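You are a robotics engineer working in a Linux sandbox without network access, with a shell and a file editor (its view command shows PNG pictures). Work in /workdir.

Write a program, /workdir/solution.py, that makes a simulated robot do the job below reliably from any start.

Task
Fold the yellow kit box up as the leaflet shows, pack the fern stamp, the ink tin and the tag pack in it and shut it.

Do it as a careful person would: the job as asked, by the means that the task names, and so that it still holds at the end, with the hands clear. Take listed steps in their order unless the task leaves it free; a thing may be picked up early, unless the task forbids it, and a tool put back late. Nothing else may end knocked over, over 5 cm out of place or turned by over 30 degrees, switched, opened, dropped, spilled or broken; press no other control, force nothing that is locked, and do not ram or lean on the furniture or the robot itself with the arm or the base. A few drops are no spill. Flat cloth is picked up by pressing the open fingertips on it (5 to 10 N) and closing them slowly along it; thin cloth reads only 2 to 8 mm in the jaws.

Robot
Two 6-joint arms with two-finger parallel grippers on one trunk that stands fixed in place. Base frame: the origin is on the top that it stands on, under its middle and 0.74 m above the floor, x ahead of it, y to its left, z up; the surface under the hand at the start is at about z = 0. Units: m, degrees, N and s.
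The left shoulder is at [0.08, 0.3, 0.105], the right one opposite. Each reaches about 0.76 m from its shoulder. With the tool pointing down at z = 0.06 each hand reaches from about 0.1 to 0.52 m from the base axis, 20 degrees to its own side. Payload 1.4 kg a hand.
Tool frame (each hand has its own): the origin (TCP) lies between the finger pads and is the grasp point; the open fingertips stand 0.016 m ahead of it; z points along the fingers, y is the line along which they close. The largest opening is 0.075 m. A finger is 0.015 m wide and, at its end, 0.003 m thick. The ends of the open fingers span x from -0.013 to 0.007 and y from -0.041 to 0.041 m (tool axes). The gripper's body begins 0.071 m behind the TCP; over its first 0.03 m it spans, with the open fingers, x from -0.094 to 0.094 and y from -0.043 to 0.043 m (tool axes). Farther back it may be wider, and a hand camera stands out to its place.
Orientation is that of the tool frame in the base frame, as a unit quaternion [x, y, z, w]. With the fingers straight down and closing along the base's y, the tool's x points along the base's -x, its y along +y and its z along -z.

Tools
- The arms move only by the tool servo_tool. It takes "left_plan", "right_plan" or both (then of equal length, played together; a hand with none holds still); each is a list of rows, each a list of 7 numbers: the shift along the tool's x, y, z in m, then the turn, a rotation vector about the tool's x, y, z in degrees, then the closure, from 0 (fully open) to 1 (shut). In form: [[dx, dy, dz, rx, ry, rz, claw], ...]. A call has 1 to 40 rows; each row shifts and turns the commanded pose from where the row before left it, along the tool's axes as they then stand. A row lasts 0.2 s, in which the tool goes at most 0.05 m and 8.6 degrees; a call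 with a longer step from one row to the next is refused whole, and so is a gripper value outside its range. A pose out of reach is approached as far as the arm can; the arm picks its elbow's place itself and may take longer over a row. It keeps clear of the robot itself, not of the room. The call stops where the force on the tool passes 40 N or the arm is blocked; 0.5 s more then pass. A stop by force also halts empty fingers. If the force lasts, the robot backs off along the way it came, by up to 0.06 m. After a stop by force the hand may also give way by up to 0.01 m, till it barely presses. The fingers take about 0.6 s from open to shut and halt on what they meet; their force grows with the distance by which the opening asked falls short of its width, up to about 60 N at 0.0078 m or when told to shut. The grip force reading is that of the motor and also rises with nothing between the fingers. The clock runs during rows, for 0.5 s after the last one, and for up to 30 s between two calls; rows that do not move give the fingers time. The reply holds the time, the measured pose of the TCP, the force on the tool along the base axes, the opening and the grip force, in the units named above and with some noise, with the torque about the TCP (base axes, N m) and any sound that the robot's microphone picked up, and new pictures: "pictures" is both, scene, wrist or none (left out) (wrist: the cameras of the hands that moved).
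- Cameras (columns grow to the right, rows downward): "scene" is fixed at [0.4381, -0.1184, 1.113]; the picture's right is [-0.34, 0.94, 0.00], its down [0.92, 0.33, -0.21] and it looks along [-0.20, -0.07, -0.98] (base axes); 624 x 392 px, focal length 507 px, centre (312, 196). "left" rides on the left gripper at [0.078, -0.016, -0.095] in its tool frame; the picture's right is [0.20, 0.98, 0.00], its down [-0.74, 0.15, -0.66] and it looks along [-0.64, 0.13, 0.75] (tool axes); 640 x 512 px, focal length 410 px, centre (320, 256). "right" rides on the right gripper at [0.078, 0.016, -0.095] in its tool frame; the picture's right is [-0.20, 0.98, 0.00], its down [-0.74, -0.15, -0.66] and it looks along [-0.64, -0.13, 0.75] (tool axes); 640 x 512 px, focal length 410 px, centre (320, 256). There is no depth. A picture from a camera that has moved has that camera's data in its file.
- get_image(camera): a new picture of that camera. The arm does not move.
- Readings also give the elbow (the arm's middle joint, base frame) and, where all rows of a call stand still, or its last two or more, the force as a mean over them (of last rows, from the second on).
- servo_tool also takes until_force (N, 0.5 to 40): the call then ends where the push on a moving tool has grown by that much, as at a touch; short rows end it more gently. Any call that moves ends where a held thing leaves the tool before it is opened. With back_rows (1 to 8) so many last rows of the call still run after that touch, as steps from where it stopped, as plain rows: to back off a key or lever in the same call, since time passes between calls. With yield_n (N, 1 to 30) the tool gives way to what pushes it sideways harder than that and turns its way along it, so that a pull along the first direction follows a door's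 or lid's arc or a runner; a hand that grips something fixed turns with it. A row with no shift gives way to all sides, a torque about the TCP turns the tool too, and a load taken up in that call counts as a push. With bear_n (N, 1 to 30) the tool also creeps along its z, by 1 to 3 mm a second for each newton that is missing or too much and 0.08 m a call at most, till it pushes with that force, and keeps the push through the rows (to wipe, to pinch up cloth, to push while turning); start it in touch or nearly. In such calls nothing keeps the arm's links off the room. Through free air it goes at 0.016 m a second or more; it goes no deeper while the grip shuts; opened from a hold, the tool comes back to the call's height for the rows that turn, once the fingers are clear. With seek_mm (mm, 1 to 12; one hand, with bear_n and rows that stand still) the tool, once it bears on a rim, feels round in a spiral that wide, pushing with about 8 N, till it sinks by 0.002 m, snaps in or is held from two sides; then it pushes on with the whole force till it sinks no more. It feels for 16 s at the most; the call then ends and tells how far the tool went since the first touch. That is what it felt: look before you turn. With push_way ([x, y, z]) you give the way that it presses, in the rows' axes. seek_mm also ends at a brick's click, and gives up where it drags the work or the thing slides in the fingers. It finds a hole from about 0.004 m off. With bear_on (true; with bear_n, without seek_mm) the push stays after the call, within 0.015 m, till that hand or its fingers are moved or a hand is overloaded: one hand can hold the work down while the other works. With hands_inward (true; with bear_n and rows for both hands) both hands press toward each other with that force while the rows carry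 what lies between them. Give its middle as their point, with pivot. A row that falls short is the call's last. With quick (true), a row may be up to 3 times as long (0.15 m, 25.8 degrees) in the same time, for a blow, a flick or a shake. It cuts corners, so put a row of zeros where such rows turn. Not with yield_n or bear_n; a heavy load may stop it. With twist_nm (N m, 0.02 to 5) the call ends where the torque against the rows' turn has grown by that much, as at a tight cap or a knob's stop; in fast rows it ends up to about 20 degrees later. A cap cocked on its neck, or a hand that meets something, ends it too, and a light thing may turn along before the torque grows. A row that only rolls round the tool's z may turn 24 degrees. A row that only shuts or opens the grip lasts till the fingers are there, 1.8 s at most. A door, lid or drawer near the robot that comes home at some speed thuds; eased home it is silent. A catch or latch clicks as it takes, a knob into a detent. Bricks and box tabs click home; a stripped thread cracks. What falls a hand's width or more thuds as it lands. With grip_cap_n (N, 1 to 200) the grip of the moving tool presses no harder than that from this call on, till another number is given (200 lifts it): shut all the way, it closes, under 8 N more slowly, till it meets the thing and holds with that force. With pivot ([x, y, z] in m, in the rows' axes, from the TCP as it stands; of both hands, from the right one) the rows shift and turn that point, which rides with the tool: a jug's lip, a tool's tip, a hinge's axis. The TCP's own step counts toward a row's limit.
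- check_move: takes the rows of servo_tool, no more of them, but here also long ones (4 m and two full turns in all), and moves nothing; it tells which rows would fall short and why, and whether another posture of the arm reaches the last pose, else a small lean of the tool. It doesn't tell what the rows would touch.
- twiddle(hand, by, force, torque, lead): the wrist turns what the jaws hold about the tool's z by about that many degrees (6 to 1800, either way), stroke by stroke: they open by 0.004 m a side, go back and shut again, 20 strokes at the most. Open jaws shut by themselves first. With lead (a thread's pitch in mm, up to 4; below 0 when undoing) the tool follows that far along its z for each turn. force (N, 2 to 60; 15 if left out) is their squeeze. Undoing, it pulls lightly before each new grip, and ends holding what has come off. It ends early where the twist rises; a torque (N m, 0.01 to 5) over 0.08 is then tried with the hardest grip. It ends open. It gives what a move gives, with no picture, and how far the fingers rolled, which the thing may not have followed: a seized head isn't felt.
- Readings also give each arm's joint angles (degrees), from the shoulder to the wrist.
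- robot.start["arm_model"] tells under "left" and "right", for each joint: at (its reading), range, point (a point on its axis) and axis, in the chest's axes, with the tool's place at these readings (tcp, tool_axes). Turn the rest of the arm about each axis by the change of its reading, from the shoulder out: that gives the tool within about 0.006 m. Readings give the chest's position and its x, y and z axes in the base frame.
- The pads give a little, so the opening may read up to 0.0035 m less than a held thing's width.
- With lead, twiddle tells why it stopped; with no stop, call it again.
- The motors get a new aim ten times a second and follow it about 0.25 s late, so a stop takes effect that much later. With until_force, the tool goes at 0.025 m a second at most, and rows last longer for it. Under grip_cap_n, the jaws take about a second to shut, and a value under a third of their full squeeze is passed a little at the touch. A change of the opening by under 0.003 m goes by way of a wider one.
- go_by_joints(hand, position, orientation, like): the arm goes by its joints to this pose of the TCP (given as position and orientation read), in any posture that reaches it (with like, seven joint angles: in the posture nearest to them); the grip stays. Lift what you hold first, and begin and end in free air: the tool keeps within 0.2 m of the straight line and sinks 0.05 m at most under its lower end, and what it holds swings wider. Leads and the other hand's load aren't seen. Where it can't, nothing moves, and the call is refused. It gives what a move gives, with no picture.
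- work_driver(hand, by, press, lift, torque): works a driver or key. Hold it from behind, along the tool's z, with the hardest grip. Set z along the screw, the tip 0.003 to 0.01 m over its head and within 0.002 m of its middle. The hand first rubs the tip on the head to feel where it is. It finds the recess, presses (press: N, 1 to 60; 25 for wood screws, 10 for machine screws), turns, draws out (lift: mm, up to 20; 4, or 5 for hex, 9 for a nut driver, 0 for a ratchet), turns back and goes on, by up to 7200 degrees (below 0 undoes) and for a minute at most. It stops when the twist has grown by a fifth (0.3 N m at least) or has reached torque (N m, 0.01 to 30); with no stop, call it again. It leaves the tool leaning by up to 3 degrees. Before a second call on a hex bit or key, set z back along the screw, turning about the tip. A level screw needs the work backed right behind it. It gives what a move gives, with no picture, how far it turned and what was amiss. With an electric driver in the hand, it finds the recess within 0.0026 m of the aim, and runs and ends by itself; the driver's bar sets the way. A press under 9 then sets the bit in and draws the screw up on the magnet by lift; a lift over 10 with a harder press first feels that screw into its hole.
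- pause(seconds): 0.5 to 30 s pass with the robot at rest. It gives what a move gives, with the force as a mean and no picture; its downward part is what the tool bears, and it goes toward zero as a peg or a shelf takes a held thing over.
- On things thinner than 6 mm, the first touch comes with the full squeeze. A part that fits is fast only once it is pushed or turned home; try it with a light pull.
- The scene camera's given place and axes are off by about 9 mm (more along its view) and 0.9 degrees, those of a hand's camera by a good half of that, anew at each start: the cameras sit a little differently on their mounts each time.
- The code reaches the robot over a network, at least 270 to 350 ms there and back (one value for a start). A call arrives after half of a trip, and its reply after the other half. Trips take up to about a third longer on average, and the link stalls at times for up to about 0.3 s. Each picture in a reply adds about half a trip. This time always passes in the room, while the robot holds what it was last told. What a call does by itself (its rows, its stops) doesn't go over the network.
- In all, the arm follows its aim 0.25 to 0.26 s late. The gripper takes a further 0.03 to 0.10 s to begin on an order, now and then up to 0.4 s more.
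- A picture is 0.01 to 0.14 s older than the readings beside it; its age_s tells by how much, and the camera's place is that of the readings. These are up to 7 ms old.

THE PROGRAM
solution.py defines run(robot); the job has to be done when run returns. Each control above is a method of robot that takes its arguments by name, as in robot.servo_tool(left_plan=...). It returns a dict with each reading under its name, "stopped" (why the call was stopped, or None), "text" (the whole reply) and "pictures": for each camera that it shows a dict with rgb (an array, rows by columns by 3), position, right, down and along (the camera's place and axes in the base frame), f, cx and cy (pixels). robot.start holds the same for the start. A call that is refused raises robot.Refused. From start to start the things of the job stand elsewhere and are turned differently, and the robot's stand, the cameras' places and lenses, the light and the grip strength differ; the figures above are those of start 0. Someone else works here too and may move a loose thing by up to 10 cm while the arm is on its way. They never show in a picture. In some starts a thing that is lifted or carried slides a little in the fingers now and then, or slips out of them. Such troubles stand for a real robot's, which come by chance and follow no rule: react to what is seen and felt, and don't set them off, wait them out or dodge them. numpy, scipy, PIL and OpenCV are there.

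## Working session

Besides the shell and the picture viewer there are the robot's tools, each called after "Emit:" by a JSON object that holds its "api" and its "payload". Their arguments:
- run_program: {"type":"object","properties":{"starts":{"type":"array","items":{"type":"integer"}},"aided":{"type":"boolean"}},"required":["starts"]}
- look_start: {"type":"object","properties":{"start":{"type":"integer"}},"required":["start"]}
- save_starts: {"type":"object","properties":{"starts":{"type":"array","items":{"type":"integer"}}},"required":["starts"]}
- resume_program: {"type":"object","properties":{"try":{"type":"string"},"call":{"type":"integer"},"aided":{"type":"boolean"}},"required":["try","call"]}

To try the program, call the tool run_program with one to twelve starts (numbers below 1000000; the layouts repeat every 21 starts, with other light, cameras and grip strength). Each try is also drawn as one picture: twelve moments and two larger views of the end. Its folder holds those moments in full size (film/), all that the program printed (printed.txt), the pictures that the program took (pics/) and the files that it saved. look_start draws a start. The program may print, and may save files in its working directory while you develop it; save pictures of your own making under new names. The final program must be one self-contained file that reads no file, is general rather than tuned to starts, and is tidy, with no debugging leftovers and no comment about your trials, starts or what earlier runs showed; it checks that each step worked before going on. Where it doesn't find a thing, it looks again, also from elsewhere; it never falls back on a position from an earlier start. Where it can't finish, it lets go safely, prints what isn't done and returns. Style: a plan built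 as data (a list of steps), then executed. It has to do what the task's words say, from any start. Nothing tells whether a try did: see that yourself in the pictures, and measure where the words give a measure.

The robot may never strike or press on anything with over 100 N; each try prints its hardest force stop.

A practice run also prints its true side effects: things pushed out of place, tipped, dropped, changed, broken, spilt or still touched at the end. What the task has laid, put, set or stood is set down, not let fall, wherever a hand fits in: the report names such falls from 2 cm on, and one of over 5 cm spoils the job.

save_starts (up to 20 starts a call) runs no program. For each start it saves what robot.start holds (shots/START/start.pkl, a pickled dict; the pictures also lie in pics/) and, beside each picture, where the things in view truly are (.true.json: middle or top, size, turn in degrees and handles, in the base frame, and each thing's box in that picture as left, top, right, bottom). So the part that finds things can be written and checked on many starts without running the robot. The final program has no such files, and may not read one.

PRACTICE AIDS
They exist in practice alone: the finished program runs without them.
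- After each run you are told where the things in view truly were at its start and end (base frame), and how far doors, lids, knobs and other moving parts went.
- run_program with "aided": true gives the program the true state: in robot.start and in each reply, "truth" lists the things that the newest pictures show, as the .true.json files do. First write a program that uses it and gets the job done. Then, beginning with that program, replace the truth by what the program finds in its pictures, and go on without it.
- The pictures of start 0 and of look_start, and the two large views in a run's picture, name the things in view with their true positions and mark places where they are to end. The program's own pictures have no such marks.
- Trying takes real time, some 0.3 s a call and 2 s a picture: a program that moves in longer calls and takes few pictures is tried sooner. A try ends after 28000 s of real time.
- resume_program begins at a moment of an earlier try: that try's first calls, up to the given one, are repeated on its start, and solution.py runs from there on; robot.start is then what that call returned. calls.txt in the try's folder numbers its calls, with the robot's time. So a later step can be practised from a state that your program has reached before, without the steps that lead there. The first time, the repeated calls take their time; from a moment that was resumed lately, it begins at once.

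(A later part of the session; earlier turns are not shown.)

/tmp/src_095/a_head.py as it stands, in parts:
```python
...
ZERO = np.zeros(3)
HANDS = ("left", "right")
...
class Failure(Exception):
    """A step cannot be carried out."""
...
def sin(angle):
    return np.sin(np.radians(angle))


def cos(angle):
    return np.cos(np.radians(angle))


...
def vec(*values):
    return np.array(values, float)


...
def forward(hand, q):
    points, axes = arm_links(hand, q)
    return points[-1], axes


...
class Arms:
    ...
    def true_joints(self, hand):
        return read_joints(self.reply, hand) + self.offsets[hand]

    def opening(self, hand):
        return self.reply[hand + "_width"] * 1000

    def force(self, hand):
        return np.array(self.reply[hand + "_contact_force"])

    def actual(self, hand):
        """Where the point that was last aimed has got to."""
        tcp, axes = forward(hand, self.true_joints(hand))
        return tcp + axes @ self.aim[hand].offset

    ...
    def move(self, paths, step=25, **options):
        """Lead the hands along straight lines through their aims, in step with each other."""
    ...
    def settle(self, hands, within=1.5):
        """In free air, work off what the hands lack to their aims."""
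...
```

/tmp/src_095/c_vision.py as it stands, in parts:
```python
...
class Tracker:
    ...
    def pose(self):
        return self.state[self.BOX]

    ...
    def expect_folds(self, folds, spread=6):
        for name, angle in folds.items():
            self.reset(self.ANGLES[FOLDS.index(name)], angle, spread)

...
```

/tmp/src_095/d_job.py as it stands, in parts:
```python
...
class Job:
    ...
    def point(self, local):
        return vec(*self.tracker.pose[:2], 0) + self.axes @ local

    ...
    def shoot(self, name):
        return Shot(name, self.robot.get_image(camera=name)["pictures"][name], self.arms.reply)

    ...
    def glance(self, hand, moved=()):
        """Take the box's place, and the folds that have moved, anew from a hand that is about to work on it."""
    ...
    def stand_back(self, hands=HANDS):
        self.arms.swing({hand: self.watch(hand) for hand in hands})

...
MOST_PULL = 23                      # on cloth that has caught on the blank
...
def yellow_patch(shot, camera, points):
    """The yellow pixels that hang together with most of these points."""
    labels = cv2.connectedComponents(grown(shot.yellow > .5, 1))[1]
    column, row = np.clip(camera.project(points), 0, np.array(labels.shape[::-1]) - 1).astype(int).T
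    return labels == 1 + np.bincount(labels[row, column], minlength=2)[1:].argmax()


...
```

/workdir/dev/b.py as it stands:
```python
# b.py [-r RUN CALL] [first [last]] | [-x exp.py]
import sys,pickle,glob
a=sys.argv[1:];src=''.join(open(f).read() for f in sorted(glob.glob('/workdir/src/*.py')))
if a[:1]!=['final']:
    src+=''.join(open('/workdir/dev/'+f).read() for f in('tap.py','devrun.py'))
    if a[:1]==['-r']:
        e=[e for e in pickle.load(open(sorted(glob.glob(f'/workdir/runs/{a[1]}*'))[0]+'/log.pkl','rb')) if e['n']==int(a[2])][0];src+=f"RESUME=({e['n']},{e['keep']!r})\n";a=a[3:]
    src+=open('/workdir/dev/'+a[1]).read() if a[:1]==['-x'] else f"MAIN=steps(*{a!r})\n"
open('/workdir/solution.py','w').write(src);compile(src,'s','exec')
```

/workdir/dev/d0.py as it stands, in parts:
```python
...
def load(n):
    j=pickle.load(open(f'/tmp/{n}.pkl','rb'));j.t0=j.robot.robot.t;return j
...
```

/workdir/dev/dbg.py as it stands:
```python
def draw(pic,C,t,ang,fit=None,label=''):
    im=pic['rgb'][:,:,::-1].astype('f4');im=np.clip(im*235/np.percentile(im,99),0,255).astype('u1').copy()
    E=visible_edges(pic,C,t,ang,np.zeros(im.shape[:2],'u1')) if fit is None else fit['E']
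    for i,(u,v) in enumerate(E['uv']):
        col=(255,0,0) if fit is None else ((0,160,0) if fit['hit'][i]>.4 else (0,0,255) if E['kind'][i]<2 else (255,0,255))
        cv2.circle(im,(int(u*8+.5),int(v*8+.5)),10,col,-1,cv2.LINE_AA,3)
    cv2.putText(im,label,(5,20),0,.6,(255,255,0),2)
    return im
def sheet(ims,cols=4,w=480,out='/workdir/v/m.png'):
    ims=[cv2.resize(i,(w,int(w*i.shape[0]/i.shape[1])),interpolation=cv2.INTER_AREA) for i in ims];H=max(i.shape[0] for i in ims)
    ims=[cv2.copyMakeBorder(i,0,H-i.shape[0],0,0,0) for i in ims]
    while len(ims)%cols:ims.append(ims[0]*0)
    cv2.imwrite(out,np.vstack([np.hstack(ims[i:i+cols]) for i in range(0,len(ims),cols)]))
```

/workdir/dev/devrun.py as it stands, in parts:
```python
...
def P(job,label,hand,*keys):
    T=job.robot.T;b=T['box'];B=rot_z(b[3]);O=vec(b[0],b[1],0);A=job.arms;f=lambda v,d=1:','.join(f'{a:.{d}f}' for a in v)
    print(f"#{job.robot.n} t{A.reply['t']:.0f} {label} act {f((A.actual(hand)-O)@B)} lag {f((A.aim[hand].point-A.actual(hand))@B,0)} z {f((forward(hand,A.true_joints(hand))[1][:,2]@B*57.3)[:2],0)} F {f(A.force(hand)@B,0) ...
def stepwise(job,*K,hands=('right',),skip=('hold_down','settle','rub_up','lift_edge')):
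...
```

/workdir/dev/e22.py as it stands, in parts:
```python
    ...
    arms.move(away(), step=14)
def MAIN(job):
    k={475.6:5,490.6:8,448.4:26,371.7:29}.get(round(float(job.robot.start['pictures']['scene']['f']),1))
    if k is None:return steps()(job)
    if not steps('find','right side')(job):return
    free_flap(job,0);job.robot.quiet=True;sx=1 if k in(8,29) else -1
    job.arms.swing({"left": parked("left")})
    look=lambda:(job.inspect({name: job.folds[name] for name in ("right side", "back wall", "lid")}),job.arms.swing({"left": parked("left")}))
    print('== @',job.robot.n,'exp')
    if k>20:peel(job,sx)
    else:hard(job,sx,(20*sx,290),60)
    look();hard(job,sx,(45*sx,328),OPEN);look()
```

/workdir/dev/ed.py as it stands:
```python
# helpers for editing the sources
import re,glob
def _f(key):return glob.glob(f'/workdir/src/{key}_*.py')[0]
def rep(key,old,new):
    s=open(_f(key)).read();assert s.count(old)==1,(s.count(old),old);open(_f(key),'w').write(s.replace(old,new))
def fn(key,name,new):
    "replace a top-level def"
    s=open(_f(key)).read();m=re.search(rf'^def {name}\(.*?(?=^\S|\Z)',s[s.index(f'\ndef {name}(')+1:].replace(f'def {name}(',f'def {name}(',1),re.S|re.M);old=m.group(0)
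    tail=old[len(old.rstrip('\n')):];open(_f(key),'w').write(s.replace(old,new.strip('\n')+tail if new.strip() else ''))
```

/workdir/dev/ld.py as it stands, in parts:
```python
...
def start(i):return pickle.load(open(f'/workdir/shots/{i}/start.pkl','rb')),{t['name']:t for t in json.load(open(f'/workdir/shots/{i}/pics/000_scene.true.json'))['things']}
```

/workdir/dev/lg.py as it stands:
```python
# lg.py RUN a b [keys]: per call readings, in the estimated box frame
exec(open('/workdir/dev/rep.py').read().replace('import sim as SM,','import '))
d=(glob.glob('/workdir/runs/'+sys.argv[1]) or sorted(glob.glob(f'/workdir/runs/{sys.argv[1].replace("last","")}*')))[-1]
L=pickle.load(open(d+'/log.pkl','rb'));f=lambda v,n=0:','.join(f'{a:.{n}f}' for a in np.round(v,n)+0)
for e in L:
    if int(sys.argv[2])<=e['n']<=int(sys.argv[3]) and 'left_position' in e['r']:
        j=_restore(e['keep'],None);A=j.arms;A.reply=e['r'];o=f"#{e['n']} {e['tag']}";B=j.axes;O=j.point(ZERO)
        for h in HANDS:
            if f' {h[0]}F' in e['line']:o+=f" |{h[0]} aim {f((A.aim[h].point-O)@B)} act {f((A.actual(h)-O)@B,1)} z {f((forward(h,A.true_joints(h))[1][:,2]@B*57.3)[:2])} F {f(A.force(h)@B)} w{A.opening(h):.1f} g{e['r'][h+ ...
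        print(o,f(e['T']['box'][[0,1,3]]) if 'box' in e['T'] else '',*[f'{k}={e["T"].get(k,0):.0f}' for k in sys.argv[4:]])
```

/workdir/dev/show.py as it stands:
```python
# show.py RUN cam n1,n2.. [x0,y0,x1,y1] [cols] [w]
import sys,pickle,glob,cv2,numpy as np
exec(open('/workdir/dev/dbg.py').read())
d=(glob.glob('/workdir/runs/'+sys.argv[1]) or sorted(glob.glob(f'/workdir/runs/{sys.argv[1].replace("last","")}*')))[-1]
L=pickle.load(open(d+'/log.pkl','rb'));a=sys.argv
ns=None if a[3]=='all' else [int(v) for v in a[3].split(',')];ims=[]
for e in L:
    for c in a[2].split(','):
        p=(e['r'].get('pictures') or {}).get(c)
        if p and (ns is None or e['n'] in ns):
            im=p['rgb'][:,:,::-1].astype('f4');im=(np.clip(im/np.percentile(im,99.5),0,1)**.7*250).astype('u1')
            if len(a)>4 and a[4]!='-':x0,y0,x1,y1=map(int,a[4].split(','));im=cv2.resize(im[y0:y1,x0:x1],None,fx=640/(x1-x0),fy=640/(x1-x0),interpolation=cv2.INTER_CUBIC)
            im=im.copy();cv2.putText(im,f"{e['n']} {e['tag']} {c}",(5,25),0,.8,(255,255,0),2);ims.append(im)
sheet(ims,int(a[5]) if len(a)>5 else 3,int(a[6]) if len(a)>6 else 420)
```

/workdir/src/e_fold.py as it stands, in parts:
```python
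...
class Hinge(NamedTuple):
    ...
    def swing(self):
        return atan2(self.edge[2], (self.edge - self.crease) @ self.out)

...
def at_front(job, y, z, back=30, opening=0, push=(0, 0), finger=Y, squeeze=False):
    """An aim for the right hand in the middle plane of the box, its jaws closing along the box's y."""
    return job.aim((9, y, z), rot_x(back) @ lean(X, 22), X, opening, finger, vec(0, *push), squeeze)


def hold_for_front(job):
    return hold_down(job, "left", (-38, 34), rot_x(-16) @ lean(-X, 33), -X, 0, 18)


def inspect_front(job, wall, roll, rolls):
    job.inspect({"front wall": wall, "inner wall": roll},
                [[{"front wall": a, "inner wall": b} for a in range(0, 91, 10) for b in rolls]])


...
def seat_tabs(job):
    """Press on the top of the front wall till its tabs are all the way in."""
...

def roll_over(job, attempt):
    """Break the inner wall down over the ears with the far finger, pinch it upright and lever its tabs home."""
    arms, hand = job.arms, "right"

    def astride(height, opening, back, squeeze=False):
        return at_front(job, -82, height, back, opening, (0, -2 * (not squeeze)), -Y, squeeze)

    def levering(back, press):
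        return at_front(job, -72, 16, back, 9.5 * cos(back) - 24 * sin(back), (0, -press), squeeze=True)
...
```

```bash
cd /workdir && sed -n '/^def take_wall/,$p' src/d_job.py; python3 dev/lg.py 095_start47 90 124 | cut -c1-210 | sed 's/ z [-0-9,]*//g'; python3 dev/show.py 095_start47 scene 87,111,115,126 300,100,624,392 4 400 >/dev/null
```

```text
def take_wall(job, grip, back=0):
    """Take the box by its right side wall; gives the way by which the hand is to leave."""
    arms, hand = job.arms, "right"
    middle = SIDE_X + 30 * cos(job.folds["right side"])

    def astride(height, opening, x=middle):
        return job.aim((x, 0, height), lean(-Y, back), -Y, opening)

    arms.swing({hand: astride(110, 44)})
    job.glance(hand)
    arms.move({hand: astride(62, 44)}, grip_cap_n=grip)
    arms.settle([hand], 3)
    arms.move({hand: [astride(14, 44), astride(14, 20)] + [astride(14, 0, SIDE_X)] * 3}, step=14)
    if not 0 < arms.opening(hand) < 7:
        raise Failure("the side wall is not in the hand")
    return lambda: {hand: [astride(14, 0, SIDE_X), astride(14, 20, SIDE_X + 3), astride(14, 44), astride(110, 44)]}


def carrying(job, pose, lift=0, pitch=0, back=0):
    """The aim at which the hand on the side wall has the box at a pose, lifted and with its lid pitched up."""
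    job.tracker.expect_pose(10, pose)
    tilt = rot_x(pitch) @ rot_y((95 - job.folds["right side"]) * min(1, lift / 42))
    return job.aim(tilt @ (SIDE_X, 0, 17) + lift * Z, tilt @ lean(-Y, back), tilt @ -Y)


def slide(job, poses):
    """Take the box through the poses; in a turn its lid is raised."""
    away = take_wall(job, 30)
    raised = (np.arange(len(poses)) > STRAIGHT) * np.clip(np.abs(poses[:, 2] - poses[-1, 2]) / 25 - .3, 0, 1)
    job.arms.move({"right": [carrying(job, pose, 42 * share, 9 * share) for pose, share in zip(poses, raised)]}, step=8)
    job.arms.move(away(), step=14)


def pose_with(local, place, yaw):
    """The pose at which a point of the box lies at a place."""
    return vec(*(place - rot_z(yaw) @ local)[:2], yaw)


def draw_out(job):
    """Draw the flap back from the cloth as far as there is room."""
    edge, yaw = (FLAP_Y + FLAP_DEPTH) * Y, job.tracker.pose[2]
    room = cv2.distanceTransform((~(job.obstacles & (GRID_Y < 0))).astype("u1"), cv2.DIST_L2, 5) * CELL
    corners = np.vstack(panel_corners(job.folds))
    merits = {}
    for swivel in range(-15, 31, 3):
        for back in range(20, 61, 10):
            pose = pose_with(edge + back * Y, job.point(edge), yaw + swivel)
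            clearance = sample(room, cell_of(corners @ rot_z(pose[2]).T + pose)[None]).min()
            merits[tuple(pose)] = back + 3 * min(clearance, 10) - abs(swivel) / 2 - max(0, abs(pose[0] - 285) - 55)
    slide(job, np.linspace(job.tracker.pose, max(merits, key=merits.get), STRAIGHT + 1))


def tug(job, on_flap):
    """Pinch the cloth where it has caught on a corner of the flap and draw the box off it; tells if they came apart."""
    arms, start, lift, back = job.arms, job.tracker.pose, 125, 25
    cloth = (job.snag - job.point(ZERO)) @ job.axes
    corner = vec(65, FLAP_Y + FLAP_DEPTH, 0)
    if (np.linalg.norm(cloth - corner, axis=1) < 24).sum() < 12:
        corner[0] = -65
    spot, opening = (corner * (.74, 1, 1) - 16 * Y, 48) if on_flap else (corner + 22 * Y, OPEN)
    pinch = job.aim(spot + 3 * Z, -Z, Y + .4 * X, opening)
    heap = pinch.but(job.heap - pinch.point + (0, -45, 50), opening=0)
    anchor = heap.but((0, 85, lift - 40))
    line = unit((anchor.point - (420, -300, 0)) * (1, 1, 0))
    yaw = atan2(-line[0], line[1]) - 15 + corner[0] / 13

    def apart(distance, tension=0):
        pose = pose_with(corner, anchor.point - distance * line, yaw)
        return carrying(job, pose, lift, 0, back).but(force=-tension * line)

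    arms.swing({"left": pinch.but(150 * Z)})
    away = take_wall(job, 200, back)
    arms.move({"left": [pinch.but(10 * Z), pinch.but(force=-3 * Z), pinch.but(force=-3 * Z, opening=0)]})
    tension = 0
    with suppress(Failure):     # whatever comes of the pull, both things have to be laid down
        arms.move({"left": [pinch.but(lift * Z, opening=0), anchor],
                   "right": [carrying(job, start, lift, 0, back), apart(90)]})
        for distance in range(125, 340, 35):
            tension = max(0, arms.force("right") @ line)
            if tension > MOST_PULL or distance > 160 and tension < 3:
                break
            arms.move({"right": apart(distance, tension)})
    if tension > MOST_PULL:
        arms.move({"right": arms.aim["right"]})
        arms.move({"left": [anchor, heap], "right": [apart(90), carrying(job, start, 45, 0, back)]})
    with suppress(Failure):
        arms.move({"left": [heap, *[heap.but(opening=OPEN)] * 2, heap.but(130 * Z, opening=OPEN)]})
    shot = job.shoot("scene")
    camera = job.tracker.camera(shot)
    lid = np.array([job.point((x, y, arms.aim["right"].point[2] - 25)) for x in (-50, 0, 50) for y in (150, 200, 250)])
    parted = not (yellow_patch(shot, camera, lid) & yellow_patch(shot, camera, job.snag)).any()
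    arms.move({"right": [carrying(job, start, height, height / 25, back) for height in (lift if parted else 45, 0)]}, step=14)
    arms.move(away(), step=14)
    return parted


def free_flap(job, attempt):
    job.arms.swing({"left": parked("left")})
    parted = tug(job, attempt % 2) if attempt else draw_out(job)
    job.inspect({name: job.folds[name] for name in ("right side", "back wall", "lid")})
    job.stand_aside()
    shot = job.shoot("scene")
    job.tracker.mark_arms(shot)
    survey(job, shot)
    if parted:
        job.snag = None


def fitted(job, goal, room):
    """A pose moved to the right as far as it takes to have that much room on its left."""
    return vec(goal[0], np.clip(job.room_to_left - room, goal[1] - 55, goal[1]), goal[2])


def lies_at(job, goal, room):
    error = wrap(job.tracker.pose - fitted(job, goal, room), vec(9000, 9000, 360))
    return (np.abs(error) < (14, 12, 4)).all()


def place_box(job, attempt, goal, room):
    start, goal = job.tracker.pose, fitted(job, goal, room)
    job.arms.swing({"left": parked("left")})
    slide(job, route(job, goal) if abs(goal[2] - start[2]) > 10 else np.linspace(start, goal, STRAIGHT + 1))
    job.inspect({"right side": job.folds["right side"]})

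#90 stand_aside |l aim -103,377,200 act -102.9,376.4,197.7 F -1,0,-1 w74.6 g0 |r aim 217,-531,200 act 214.2,-531.6,199.4 F 1,1,0 w74.9 g0 
#92 free_flap |l aim -84,342,170 act -83.5,342.5,169.5 F 0,0,-1 w0.0 g38 
#93 tug |l aim -48,291,153 act -48.0,290.5,151.4 F 1,1,1 w48.5 g0 
#94 take_wall |r aim 86,0,110 act 85.3,-2.1,108.4 F 0,-1,0 w43.7 g0 
#96 take_wall |r aim 86,0,62 act 84.8,-1.0,61.6 F 1,0,0 w43.7 g0 
#97 take_wall |r aim 87,0,14 act 84.9,-0.5,10.8 F 0,0,1 w2.2 g55 
#98 tug |l aim -48,290,3 act -54.7,293.1,6.5 F -2,0,9 w2.9 g55 
#99 tug |l aim -96,391,135 act -83.0,364.3,132.0 F 1,-6,-1 w2.9 g54 |r aim 88,0,134 act 75.1,35.1,144.1 F -4,6,-1 w2.2 g55 
#100 tug |r aim 88,0,134 act 78.0,31.4,139.8 F -4,15,1 w2.2 g55 
#101 tug |r aim 88,0,134 act 83.1,23.2,138.9 F -7,22,0 w2.2 g55 
#102 tug |r aim 88,0,134 act 84.7,17.6,139.6 F -11,27,0 w2.2 g55 
#103 tug |r aim 88,0,134 act 83.4,17.2,140.1 F -10,27,0 w2.2 g55 
#104 tug |l aim -9,343,50 act -15.2,336.0,47.3 F -1,-1,0 w2.6 g55 |r aim 88,0,54 act 98.5,10.1,59.4 F 2,2,-1 w2.2 g55 
#105 tug |l aim -9,343,180 act -9.2,342.8,180.0 F 0,0,-1 w74.6 g0 
#107 tug |r aim 87,0,17 act 88.1,-0.1,17.0 F 0,0,1 w2.2 g55 
#108 tug |r aim 86,0,110 act 86.6,-1.3,108.8 F 0,-1,0 w43.7 g0 
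#109 stand_back |l aim -121,162,150 act -121.9,162.5,150.1 F 1,1,1 w0.0 g42 |r aim 9,-155,150 act 8.3,-156.1,149.3 F 0,0,0 w0.0 g42 
#110 inspect 
#114 stand_aside |l aim -114,371,200 act -114.5,370.4,199.0 F 0,0,-1 w74.9 g0 |r aim 222,-532,200 act 219.5,-531.2,200.5 F 0,0,0 w74.9 g0 
#116 place_box |l aim -94,337,170 act -94.2,336.6,168.9 F 0,0,-2 w0.0 g42 
#117 take_wall |r aim 87,0,110 act 85.9,-0.6,109.3 F 0,-1,-1 w43.9 g0 
#119 take_wall |r aim 87,0,62 act 85.4,0.6,62.6 F 0,0,1 w43.9 g0 
#120 take_wall |r aim 87,0,14 act 85.1,-0.3,11.5 F 0,0,0 w2.4 g29 
#121 slide |r aim 87,0,17 act 166.9,-19.7,15.0 F 1,-1,-1 w2.4 g28 
#122 slide |r aim 87,0,17 act 88.2,0.3,16.7 F 0,0,0 w2.4 g30 
#123 slide |r aim 87,0,110 act 86.7,0.2,108.4 F 0,0,-1 w43.9 g0 
#124 stand_back |l aim -200,-60,150 act -199.8,-60.4,150.7 F 0,0,1 w0.0 g42 |r aim 140,-100,150 act 140.7,-100.5,148.1 F 0,1,0 w0.0 g35 
```

View /workdir/v/m.png

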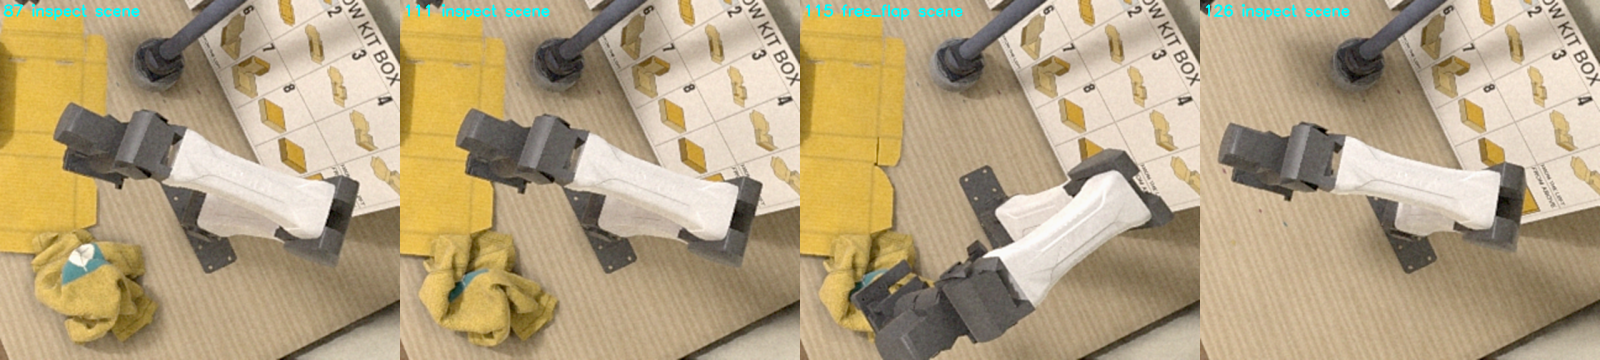

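```bash
cd /workdir && cat > /tmp/r8.py <<'E'
import glob,os,pickle,numpy as np
for d in sorted(glob.glob('/workdir/runs/09[0125]*')):
    if not os.path.exists(d+'/log.pkl') or 'parted' not in open(d+'/out.txt').read():continue
    o=''
    for e in pickle.load(open(d+'/log.pkl','rb')):
        if e['tag']=='tug':o+=' |' if e['r'].get('pictures') else f" {np.hypot(*e['r']['right_contact_force'][:2]):.0f}/{e['r']['left_width']*1000:.0f}"
    print(d[14:],o,[l.split()[-1] for l in open(d+'/out.txt') if 'parted' in l])
E
python3 /tmp/r8.py
```

```text
092_start22  1/48 1/2 6/2 7/2 1/2 1/75 | 2/75 1/75 ['False']
092_start33  1/48 2/0 1/0 1/0 0/0 1/75 | 1/75 1/75 0/75 1/7 1/7 1/7 1/7 1/75 | 1/75 0/75 ['False', 'False']
095_start43  1/48 2/2 6/2 2/2 0/2 1/75 | 1/75 1/75 ['True']
095_start47  1/48 2/3 7/3 15/3 23/3 29/3 29/3 2/3 0/75 | 0/75 1/75 ['True']
095_start50  2/48 1/6 9/4 19/4 28/3 27/3 6/3 1/74 | 2/74 1/74 1/74 1/5 6/5 12/5 19/5 26/5 27/5 2/5 0/75 | 1/75 1/75 1/48 1/6 11/4 20/4 28/4 26/4 5/4 1/75 | 1/75 1/75 1/75 0/6 5/5 12/5 20/5 27/5 27/5 3/5 1/75 | 2/75 1/75 ['False', 'False', 'False', 'False']
095_start51  1/48 1/2 9/2 15/2 22/2 28/2 28/2 4/2 0/75 | 2/75 0/75 0/75 1/9 3/9 1/9 1/9 1/75 | 1/75 1/75 ['False', 'False']
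```

```bash
cd /workdir && python3 - <<'E'
exec(open('dev/ed.py').read())
rep('d','''    parted = not (yellow_patch(shot, camera, lid) & yellow_patch(shot, camera, job.snag)).any()
''','''    parted = tension <= MOST_PULL and not (yellow_patch(shot, camera, lid) & yellow_patch(shot, camera, job.snag)).any()
''')
s=open('src/e_fold.py').read();i=s.index('def roll_over(')
s=s[:i]+'''def pinch_upright(job):
    """Go on from the stroke that breaks the inner wall down, and pinch it to the front wall; tells if it stands."""
    arms, hand = job.arms, "right"

    def astride(height, opening, back, squeeze=False):
        return at_front(job, -82, height, back, opening, (0, -2 * (not squeeze)), -Y, squeeze)

    for push in (3, 5, 7):      # while the front wall leans out, the inner wall jams on the ears
        if arms.actual(hand)[2] > 32:
            arms.move({hand: [at_front(job, *row) for row in (
                (-42, 46, 13, 41), (-36, 48, 13, 41, (push, 0)), (-36, 42, 13, 41, (push, -2)),
                (-39, 32, 12, 40, (push - 1, -4)), (-50, 23, 10, 34, (0, -4)))]}, step=6)
    if arms.actual(hand)[2] > 32:
        return False
    arms.move({hand: [astride(17, 28, 0), astride(15, 28, -4)]}, step=5)
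    arms.move({hand: [astride(14, 11, -4, True)] * 8}, step=8)
    return 6 < arms.opening(hand) < 13


def roll_over(job, attempt):
    """Break the inner wall down over the ears with the far finger, pinch it upright and lever its tabs home."""
    arms, hand = job.arms, "right"

    def levering(back, press):
        return at_front(job, -72, 16, back, 9.5 * cos(back) - 24 * sin(back), (0, -press), squeeze=True)

    away = hold_for_front(job)
    arms.swing({hand: at_front(job, -125, 140, 12)})
    job.glance(hand)
    arms.move({hand: at_front(job, -115, 76, 22, 60)}, grip_cap_n=200)
    arms.settle([hand])
    arms.move({hand: [at_front(job, *row) for row in (
        (-90, 78, 25, 60, (.5, 0)), (-64, 78, 25, 60, (1, 0)), (-44, 72, 25, 60, (1.5, 0)), (-37, 60, 23, 60, (1, -1)),
        (-37, 46, 19, 60, (0, -4)), (-42, 33, 14, 52, (-1, -4)), (-52, 23, 10, 38, (-2, -3)))]}, step=6)
    arms.heard = ""
    if not pinch_upright(job):
        arms.move({hand: [at_front(job, -42, 45, 10, 52), at_front(job, -50, 110, 10, 60)]}, step=12)
        raise Failure("the inner wall does not come upright")
    arms.move(away)
    job.stand_back(["left"])
    arms.move({hand: [levering(-4, 8)] * 2}, grip_cap_n=20)
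    for back in (-18, -27):
        if "click" not in arms.heard:
            arms.move({hand: [levering(back, 8)] * 4}, step=5)
    arms.move({hand: [levering(0, 0)] + [at_front(job, -60, 16, 0, 31)] * 3 + [at_front(job, -62, 76, 4, 31)]}, step=14)
    if "click" in arms.heard:
        seat_tabs(job)
    job.tracker.expect_folds({side + " side": 90 for side in HANDS})
    inspect_front(job, *((90, 180, [180]) if "click" in arms.heard else (52, 120, range(60, 181, 15))))
'''
open('src/e_fold.py','w').write(s)
import pickle
R={}
for d,n in(('095_start48',276),('085_start17',272)):
    e=[e for e in pickle.load(open(f'runs/{d}/log.pkl','rb')) if e['n']==n][0];R[e['r']['t']]=(n,e['keep'])
print(list(R))
open('dev/e23.py','w').write(f'_R={R!r}\n'+'''
def MAIN(job):
    K='FW WT IW LS RS LFE RFE'.split();job.robot.T.setdefault('box',np.r_[job.tracker.pose[:2],0,job.tracker.pose[2],0])
    job.shoot('right');job.shoot('left');P(job,'start','right',*K)
    stepwise(job,*K);print('stands',pinch_upright(job));job.shoot('right')
_run2=run
def run(robot):_run2(robot,_R[min(_R,key=lambda t:abs(t-robot.start['t']))])
''')
E
python3 dev/b.py -x e23.py
```

```text
[584.6, 629.4]
```

Emit:
{"api": "resume_program", "payload": {"try": "095_start48", "call": 276, "aided": true}}

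```text
start 48: the program ran to its end; ended at 603 s after 12 calls; force stops 0; side effects: kit box is still touched; kit box front is still touched; kit box inner is still touched; picture: runs/096_start48/film.png
truly, at the start (base frame, m): yellow kit box middle [0.281, -0.19, 0.002], turned 10.0 degrees; fern stamp middle [0.337, -0.471, 0.015], turned 87.0 degrees; yellow kit box inside top [0.28, -0.188, 0.003], turned 10.0 degrees; ink tin middle [0.249, -0.465, 0.015], turned 87.0 degrees; tag pack middle [0.161, -0.46, 0.015], turned 87.0 degrees; folded teal t-shirt middle [0.075, -0.675, 0.031], turned 91.0 degrees; orange t-shirt middle [0.325, -0.644, 0.032], its own corners (two of the hem, then the upper outer ends) [[0.293, -0.622, 0.001], [0.293, -0.642, 0.003], [0.341, -0.734, 0.001], [0.261, -0.582, 0.006]], the middle of its top edge [0.436, -0.61, 0.004], 21% lying open; yellow t-shirt middle [0.3, 0.184, 0.032], its own corners (two of the hem, then the upper outer ends) [[0.332, 0.162, 0.001], [0.332, 0.182, 0.003], [0.284, 0.274, 0.001], [0.364, 0.122, 0.006]], the middle of its top edge [0.189, 0.15, 0.004], 21% lying open; goods board middle [0.249, -0.465, 0.003], turned 87.0 degrees; baren knob middle [0.205, -0.83, 0.017], turned -90.0 degrees; yellow kit box lid flap middle [0.23, 0.093, 0.003], turned to 0.0 degrees (shut 90.0, open 0.0); yellow kit box right lid wing middle [0.344, 0.024, 0.002], turned to -0.0 degrees (shut 90.0, open 0.0); baren cover middle [0.175, -0.935, 0.011], turned 90.0 degrees; yellow kit box inner wall middle [0.308, -0.342, 0.002], turned to 0.0 degrees (shut 90.0, open 0.0); yellow kit box left front ear middle [0.19, -0.31, 0.002], turned to -0.0 degrees (shut 90.0, open 0.0); yellow kit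 box lid middle [0.246, 0.004, 0.002], turned to 0.4 degrees (shut 90.0, open 0.0)
truly, at the end (base frame, m): yellow kit box middle [0.322, -0.072, 0.003], turned -91.0 degrees; fern stamp middle [0.339, -0.492, 0.015], turned 88.0 degrees; yellow kit box inside top [0.324, -0.072, 0.004], turned -91.0 degrees; ink tin middle [0.251, -0.488, 0.015], turned 88.0 degrees; tag pack middle [0.163, -0.485, 0.015], turned 87.0 degrees; yellow kit box front wall middle [0.246, -0.071, 0.028], turned to 90.6 degrees (shut 90.0, open 0.0); yellow kit box inner wall middle [0.252, -0.071, 0.032], turned to 122.6 degrees (shut 90.0, open 0.0); yellow kit box wall top middle [0.25, -0.071, 0.054], turned to 56.6 degrees (shut 90.0, open 0.0); yellow kit box left back ear middle [0.397, -0.012, 0.027], turned to 88.4 degrees (shut 90.0, open 0.0); yellow kit box right front ear middle [0.249, -0.129, 0.029], turned to 90.0 degrees (shut 90.0, open 0.0); yellow kit box left side middle [0.323, 0.016, 0.027], turned to 87.6 degrees (shut 90.0, open 0.0); yellow kit box back wall middle [0.423, -0.072, 0.002], turned to 1.1 degrees (shut 90.0, open 0.0); yellow kit box right side middle [0.322, -0.159, 0.027], turned to 87.6 degrees (shut 90.0, open 0.0); yellow kit box right back ear middle [0.395, -0.133, 0.027], turned to 89.9 degrees (shut 90.0, open 0.0); yellow kit box lid middle [0.518, -0.073, 0.001], turned to -0.5 degrees (shut 90.0, open 0.0); yellow kit box left lid wing middle [0.522, 0.027, 0.001], turned to 0.3 degrees (shut 90.0, open 0.0)
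truly, parts that move: yellow kit box lid flap turns from 90 (shut) to 0 (open) degrees: 0 at the start, 0 to 0 on the way, 0 at the end; yellow kit box right lid wing turns from 90 (shut) to 0 (open) degrees: -0 at the start, -0 to -0 on the way, 0 at the end; yellow kit box inner wall turns from 90 (shut) to 0 (open) degrees: 0 at the start, -0.3 to 126 on the way, 122.6 at the end; yellow kit box left front ear turns from 90 (shut) to 0 (open) degrees: -0 at the start, -69.6 to 155.7 on the way, 90 at the end; yellow kit box lid turns from 90 (shut) to 0 (open) degrees: 0.4 at the start, -0.5 to 0.4 on the way, -0.5 at the end; yellow kit box wall top turns from 90 (shut) to 0 (open) degrees: 0 at the start, 0 to 56.6 on the way, 56.6 at the end; yellow kit box back wall turns from 90 (shut) to 0 (open) degrees: 0.1 at the start, -1.6 to 1.1 on the way, 1.1 at the end; yellow kit box left side turns from 90 (shut) to 0 (open) degrees: 0 at the start, 0 to 158.3 on the way, 87.6 at the end
```

```bash
cd /workdir && cut -c1-190 runs/096_start48/out.txt; python3 dev/show.py 096_start48 right,left all - 3 540 >/dev/null; sed -n 1,30p src/b_model.py
```

```text
#277 MAIN t0  IW=100  
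#278 MAIN t0  IW=102 WT=13  
#278 t585 start act -1.5,-42.5,44.1 lag 4,-9,-21 z -22,12 F 4,-2,18 w40.3 g10 box 327,-67,-91 FW=90.1 WT=13.2 IW=101.6 LS=81.2 RS=81.4 LFE=90.4 RFE=90.5
#279 t588  act -4.0,-38.6,30.7 lag 3,1,15 z -22,10 F -3,4,-9 w41.5 g25 box 323,-70,-91 FW=89.6 WT=11.4 IW=114.1 LS=83.1 RS=83.1 LFE=89.5 RFE=89.5
#280 t590  act -3.4,-36.6,30.1 lag -0,4,18 z -21,10 F -2,-1,-7 w40.9 g22 box 324,-72,-90 FW=89.6 WT=10.6 IW=115.9 LS=83.5 RS=83.5 LFE=89.5 RFE=89.5
#281 t591  act -3.0,-36.9,29.1 lag -1,4,13 z -21,10 F -1,-2,-2 w40.6 g20 box 324,-72,-90 FW=89.4 WT=10.6 IW=116.4 LS=83.7 RS=83.7 LFE=89.5 RFE=89.5
#282 t592  act -3.3,-38.7,27.6 lag -0,3,4 z -21,9 F -1,-0,7 w40.0 g17 box 324,-72,-90 FW=89.4 WT=10.6 IW=117.5 LS=83.9 RS=83.9 LFE=89.5 RFE=89.5
#283 t594  act -4.9,-45.5,23.1 lag 1,-1,-0 z -22,9 F 2,3,7 w36.5 g20 box 324,-72,-90 FW=89.8 WT=13.5 IW=121.8 LS=84.6 RS=84.6 LFE=89.6 RFE=89.6
#284 t596  act -4.3,-77.6,16.6 lag 0,-1,0 z -21,1 F 1,-1,3 w30.7 g10 box 324,-72,-90 FW=89.9 WT=23.2 IW=122.8 LS=85.8 RS=85.8 LFE=89.6 RFE=89.6
#286 t599  act -4.4,-78.5,15.0 lag 0,2,-0 z -22,-4 F 1,-2,4 w29.6 g4 box 322,-72,-90 FW=90.5 WT=23.3 IW=126.0 LS=86.5 RS=86.5 LFE=90.0 RFE=90.0
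#287 t602  act -3.8,-80.0,9.7 lag 1,3,4 z -22,-5 F 0,-3,0 w8.7 g54 box 322,-72,-91 FW=90.6 WT=56.3 IW=122.9 LS=87.5 RS=87.5 LFE=90.0 RFE=90.0
stands True
== @288 end t=602.3

# ---------------------------------------------------------------- shapes

CARD = 2.8
SIDE_X, SIDE_DEPTH = 86.8, 47.9
EAR_Y = 73.4
FRONT_Y, TOP_Y, INNER_Y, INNER_DEPTH = -76.9, -124.7, -131.4, 46.1
BACK_Y, LID_Y, FLAP_Y, FLAP_DEPTH = 76, 124.6, 267.7, 39
WING_X, WING_DEPTH = 81.7, 40
SLOTS = [[(a, -73), (a, -67.5), (b, -67.5), (b, -73)] for a, b in ((29, 66), (-66, -29))]
SIGN = {"left": -1, "right": 1}     # along the box's x


class Panel(NamedTuple):
    parent: str
    crease: tuple       # a point of its crease in the flat blank
    axis: tuple         # it folds up about this
    outline: list


def blank_panels():
    def mirrored(*half):
        return list(half) + [(-x, y) for x, y in reversed(half)]

    panels = {
        "base": Panel("", (0, 0), (1, 0), mirrored((SIDE_X, FRONT_Y), (SIDE_X, BACK_Y))),
        "front wall": Panel("base", (0, FRONT_Y), (-1, 0), mirrored((88, TOP_Y), (88, FRONT_Y))),
        "wall top": Panel("front wall", (0, TOP_Y), (-1, 0), mirrored((83.5, INNER_Y), (83.5, TOP_Y))),
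        "inner wall": Panel("wall top", (0, INNER_Y), (-1, 0), mirrored(
            (30, -177.5), (32, -180.5), (63, -180.5), (65, -177.5), (80, -177.5), (83.5, INNER_Y))),
```

View /workdir/v/m.png

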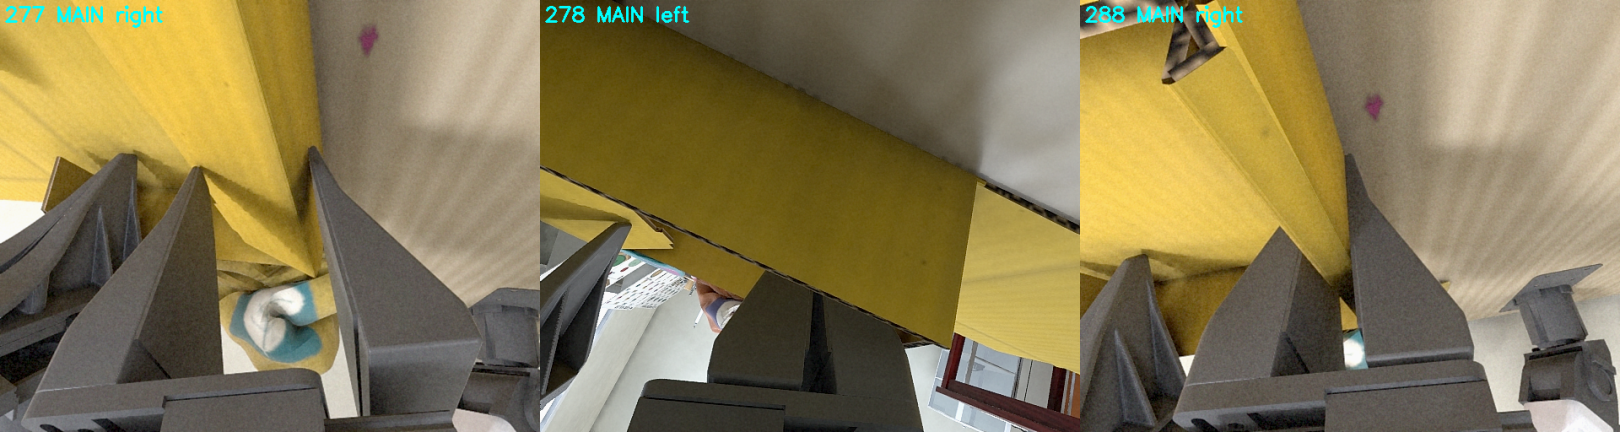

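```bash
cd /workdir && cat > dev/e24.py <<'E'
ROWS=[(-115,76,22,60,0,0),(-90, 78, 25, 60, .5, 0), (-64, 78, 25, 60, 1, 0), (-44, 72, 25, 60, 1.5, 0), (-37, 60, 23, 60, 1, -1),(-37, 46, 19, 60, 0, -4), (-42, 33, 14, 52, -1, -4), (-52, 23, 10, 38, -2, -3)]
N=[1,2,3,3,3,2,1]
def MAIN(job):
    K='FW WT IW LS'.split();A=job.arms;h='right';job.robot.quiet=True
    at=lambda r:at_front(job,*r[:4],tuple(r[4:]))
    A.move({h:at(ROWS[0])},grip_cap_n=200);A.settle([h]);job.shoot('scene');job.shoot('right')
    for a,b,n in zip(ROWS,ROWS[1:],N):
        for r in np.linspace(a,b,n+1)[1:]:
            A.move({h:at(r)},step=6);T=job.robot.T
            p=(A.actual(h)-job.point(ZERO))@job.axes;y=forward(h,A.true_joints(h))[1][:,1]@job.axes;q=p-y*np.sign(y[1])*A.opening(h)
            print('far',p[1:].round(),'near',q[1:].round(),'top',vec(-76.9-47.8*cos(T['FW']),47.8*sin(T['FW'])+2).round(),'F',(A.force(h)@job.axes)[1:].round(),'w%.0f'%A.opening(h),*[f'{k}={T[k]:.0f}' for k in K])
    job.shoot('right')
E
python3 dev/b.py -r 095_start48 271 -x e24.py
```

```text
(no output)
```

Emit:
{"api": "resume_program", "payload": {"try": "095_start48", "call": 271, "aided": true}}

```text
start 48: the program ran to its end; ended at 599 s after 22 calls; force stops 0; side effects: kit box is still touched; kit box front is still touched; kit box inner is still touched; picture: runs/097_start48/film.png
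truly, at the start (base frame, m): yellow kit box middle [0.281, -0.19, 0.002], turned 10.0 degrees; fern stamp middle [0.337, -0.471, 0.015], turned 87.0 degrees; yellow kit box inside top [0.28, -0.188, 0.003], turned 10.0 degrees; ink tin middle [0.249, -0.465, 0.015], turned 87.0 degrees; tag pack middle [0.161, -0.46, 0.015], turned 87.0 degrees; folded teal t-shirt middle [0.075, -0.675, 0.031], turned 91.0 degrees; orange t-shirt middle [0.325, -0.644, 0.032], its own corners (two of the hem, then the upper outer ends) [[0.293, -0.622, 0.001], [0.293, -0.642, 0.003], [0.341, -0.734, 0.001], [0.261, -0.582, 0.006]], the middle of its top edge [0.436, -0.61, 0.004], 21% lying open; yellow t-shirt middle [0.3, 0.184, 0.032], its own corners (two of the hem, then the upper outer ends) [[0.332, 0.162, 0.001], [0.332, 0.182, 0.003], [0.284, 0.274, 0.001], [0.364, 0.122, 0.006]], the middle of its top edge [0.189, 0.15, 0.004], 21% lying open; goods board middle [0.249, -0.465, 0.003], turned 87.0 degrees; baren knob middle [0.205, -0.83, 0.017], turned -90.0 degrees; yellow kit box lid flap middle [0.23, 0.093, 0.003], turned to 0.0 degrees (shut 90.0, open 0.0); yellow kit box right lid wing middle [0.344, 0.024, 0.002], turned to -0.0 degrees (shut 90.0, open 0.0); baren cover middle [0.175, -0.935, 0.011], turned 90.0 degrees; yellow kit box inner wall middle [0.308, -0.342, 0.002], turned to 0.0 degrees (shut 90.0, open 0.0); yellow kit box left front ear middle [0.19, -0.31, 0.002], turned to -0.0 degrees (shut 90.0, open 0.0); yellow kit box lid middle [0.246, 0.004, 0.002], turned to 0.4 degrees (shut 90.0, open 0.0)
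truly, at the end (base frame, m): yellow kit box middle [0.326, -0.067, 0.002], turned -91.0 degrees; fern stamp middle [0.339, -0.492, 0.015], turned 88.0 degrees; yellow kit box inside top [0.328, -0.067, 0.003], turned -91.0 degrees; ink tin middle [0.251, -0.488, 0.015], turned 88.0 degrees; tag pack middle [0.163, -0.485, 0.015], turned 87.0 degrees; yellow kit box inner wall middle [0.27, -0.066, 0.043], turned to 113.4 degrees (shut 90.0, open 0.0); yellow kit box front wall middle [0.25, -0.066, 0.026], turned to 89.5 degrees (shut 90.0, open 0.0); yellow kit box wall top middle [0.25, -0.066, 0.053], turned to 12.2 degrees (shut 90.0, open 0.0); yellow kit box left back ear middle [0.402, -0.006, 0.029], turned to 88.4 degrees (shut 90.0, open 0.0); yellow kit box right front ear middle [0.252, -0.126, 0.029], turned to 89.5 degrees (shut 90.0, open 0.0); yellow kit box left side middle [0.328, 0.022, 0.025], turned to 83.1 degrees (shut 90.0, open 0.0); yellow kit box back wall middle [0.427, -0.069, 0.002], turned to 0.3 degrees (shut 90.0, open 0.0); yellow kit box right side middle [0.325, -0.157, 0.026], turned to 83.1 degrees (shut 90.0, open 0.0); yellow kit box right back ear middle [0.398, -0.131, 0.029], turned to 89.9 degrees (shut 90.0, open 0.0); yellow kit box lid middle [0.523, -0.071, 0.001], turned to -0.6 degrees (shut 90.0, open 0.0); yellow kit box left lid wing middle [0.528, 0.029, 0.001], turned to 0.3 degrees (shut 90.0, open 0.0)
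truly, parts that move: yellow kit box lid flap turns from 90 (shut) to 0 (open) degrees: 0 at the start, 0 to 0 on the way, 0 at the end; yellow kit box right lid wing turns from 90 (shut) to 0 (open) degrees: -0 at the start, -0 to -0 on the way, 0 at the end; yellow kit box inner wall turns from 90 (shut) to 0 (open) degrees: 0 at the start, -0.3 to 113.4 on the way, 113.4 at the end; yellow kit box left front ear turns from 90 (shut) to 0 (open) degrees: -0 at the start, -69.6 to 155.7 on the way, 89.5 at the end; yellow kit box lid turns from 90 (shut) to 0 (open) degrees: 0.4 at the start, -0.6 to 0.4 on the way, -0.6 at the end; yellow kit box wall top turns from 90 (shut) to 0 (open) degrees: 0 at the start, 0 to 18.5 on the way, 12.2 at the end; yellow kit box back wall turns from 90 (shut) to 0 (open) degrees: 0.1 at the start, -1.6 to 0.4 on the way, 0.3 at the end; yellow kit box left side turns from 90 (shut) to 0 (open) degrees: 0 at the start, 0 to 158.3 on the way, 83.1 at the end
```

```bash
cd /workdir && cut -c1-190 runs/097_start48/out.txt
```

```text
far [-89.  76.] near [-143.   51.] top [-97.  45.] F [-2.  1.] w60 FW=65 WT=8 IW=53 LS=77
far [-75.  76.] near [-129.   50.] top [-90.  48.] F [-1.  1.] w60 FW=74 WT=8 IW=55 LS=77
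far [-62.  77.] near [-116.   51.] top [-83.  49.] F [-2. -0.] w60 FW=82 WT=8 IW=55 LS=77
far [-55.  76.] near [-109.   50.] top [-80.  50.] F [-1.  1.] w60 FW=86 WT=9 IW=56 LS=77
far [-47.  73.] near [-101.   47.] top [-77.  50.] F [-2.  1.] w60 FW=90 WT=9 IW=59 LS=77
far [-39.  75.] near [-93.  48.] top [-77.  50.] F [-1.  0.] w60 FW=90 WT=10 IW=61 LS=77
far [-37.  71.] near [-91.  45.] top [-77.  50.] F [-2.  3.] w60 FW=90 WT=10 IW=66 LS=77
far [-36.  66.] near [-90.  41.] top [-77.  50.] F [-3.  2.] w60 FW=90 WT=10 IW=72 LS=78
far [-35.  62.] near [-90.  37.] top [-76.  50.] F [-2.  2.] w60 FW=91 WT=12 IW=77 LS=78
far [-35.  56.] near [-90.  33.] top [-76.  50.] F [-3.  4.] w60 FW=91 WT=13 IW=82 LS=79
far [-35.  52.] near [-91.  30.] top [-76.  50.] F [-3.  5.] w60 FW=91 WT=14 IW=86 LS=80
far [-36.  47.] near [-93.  27.] top [-76.  50.] F [-2.  7.] w60 FW=91 WT=15 IW=91 LS=80
far [-37.  43.] near [-90.  25.] top [-76.  50.] F [1. 4.] w56 FW=91 WT=16 IW=97 LS=81
far [-36.  33.] near [-87.  19.] top [-78.  50.] F [2. 3.] w52 FW=89 WT=15 IW=104 LS=82
far [-42.  27.] near [-83.  18.] top [-77.  50.] F [6. 5.] w42 FW=90 WT=12 IW=113 LS=83
== @293 end t=598.5
```

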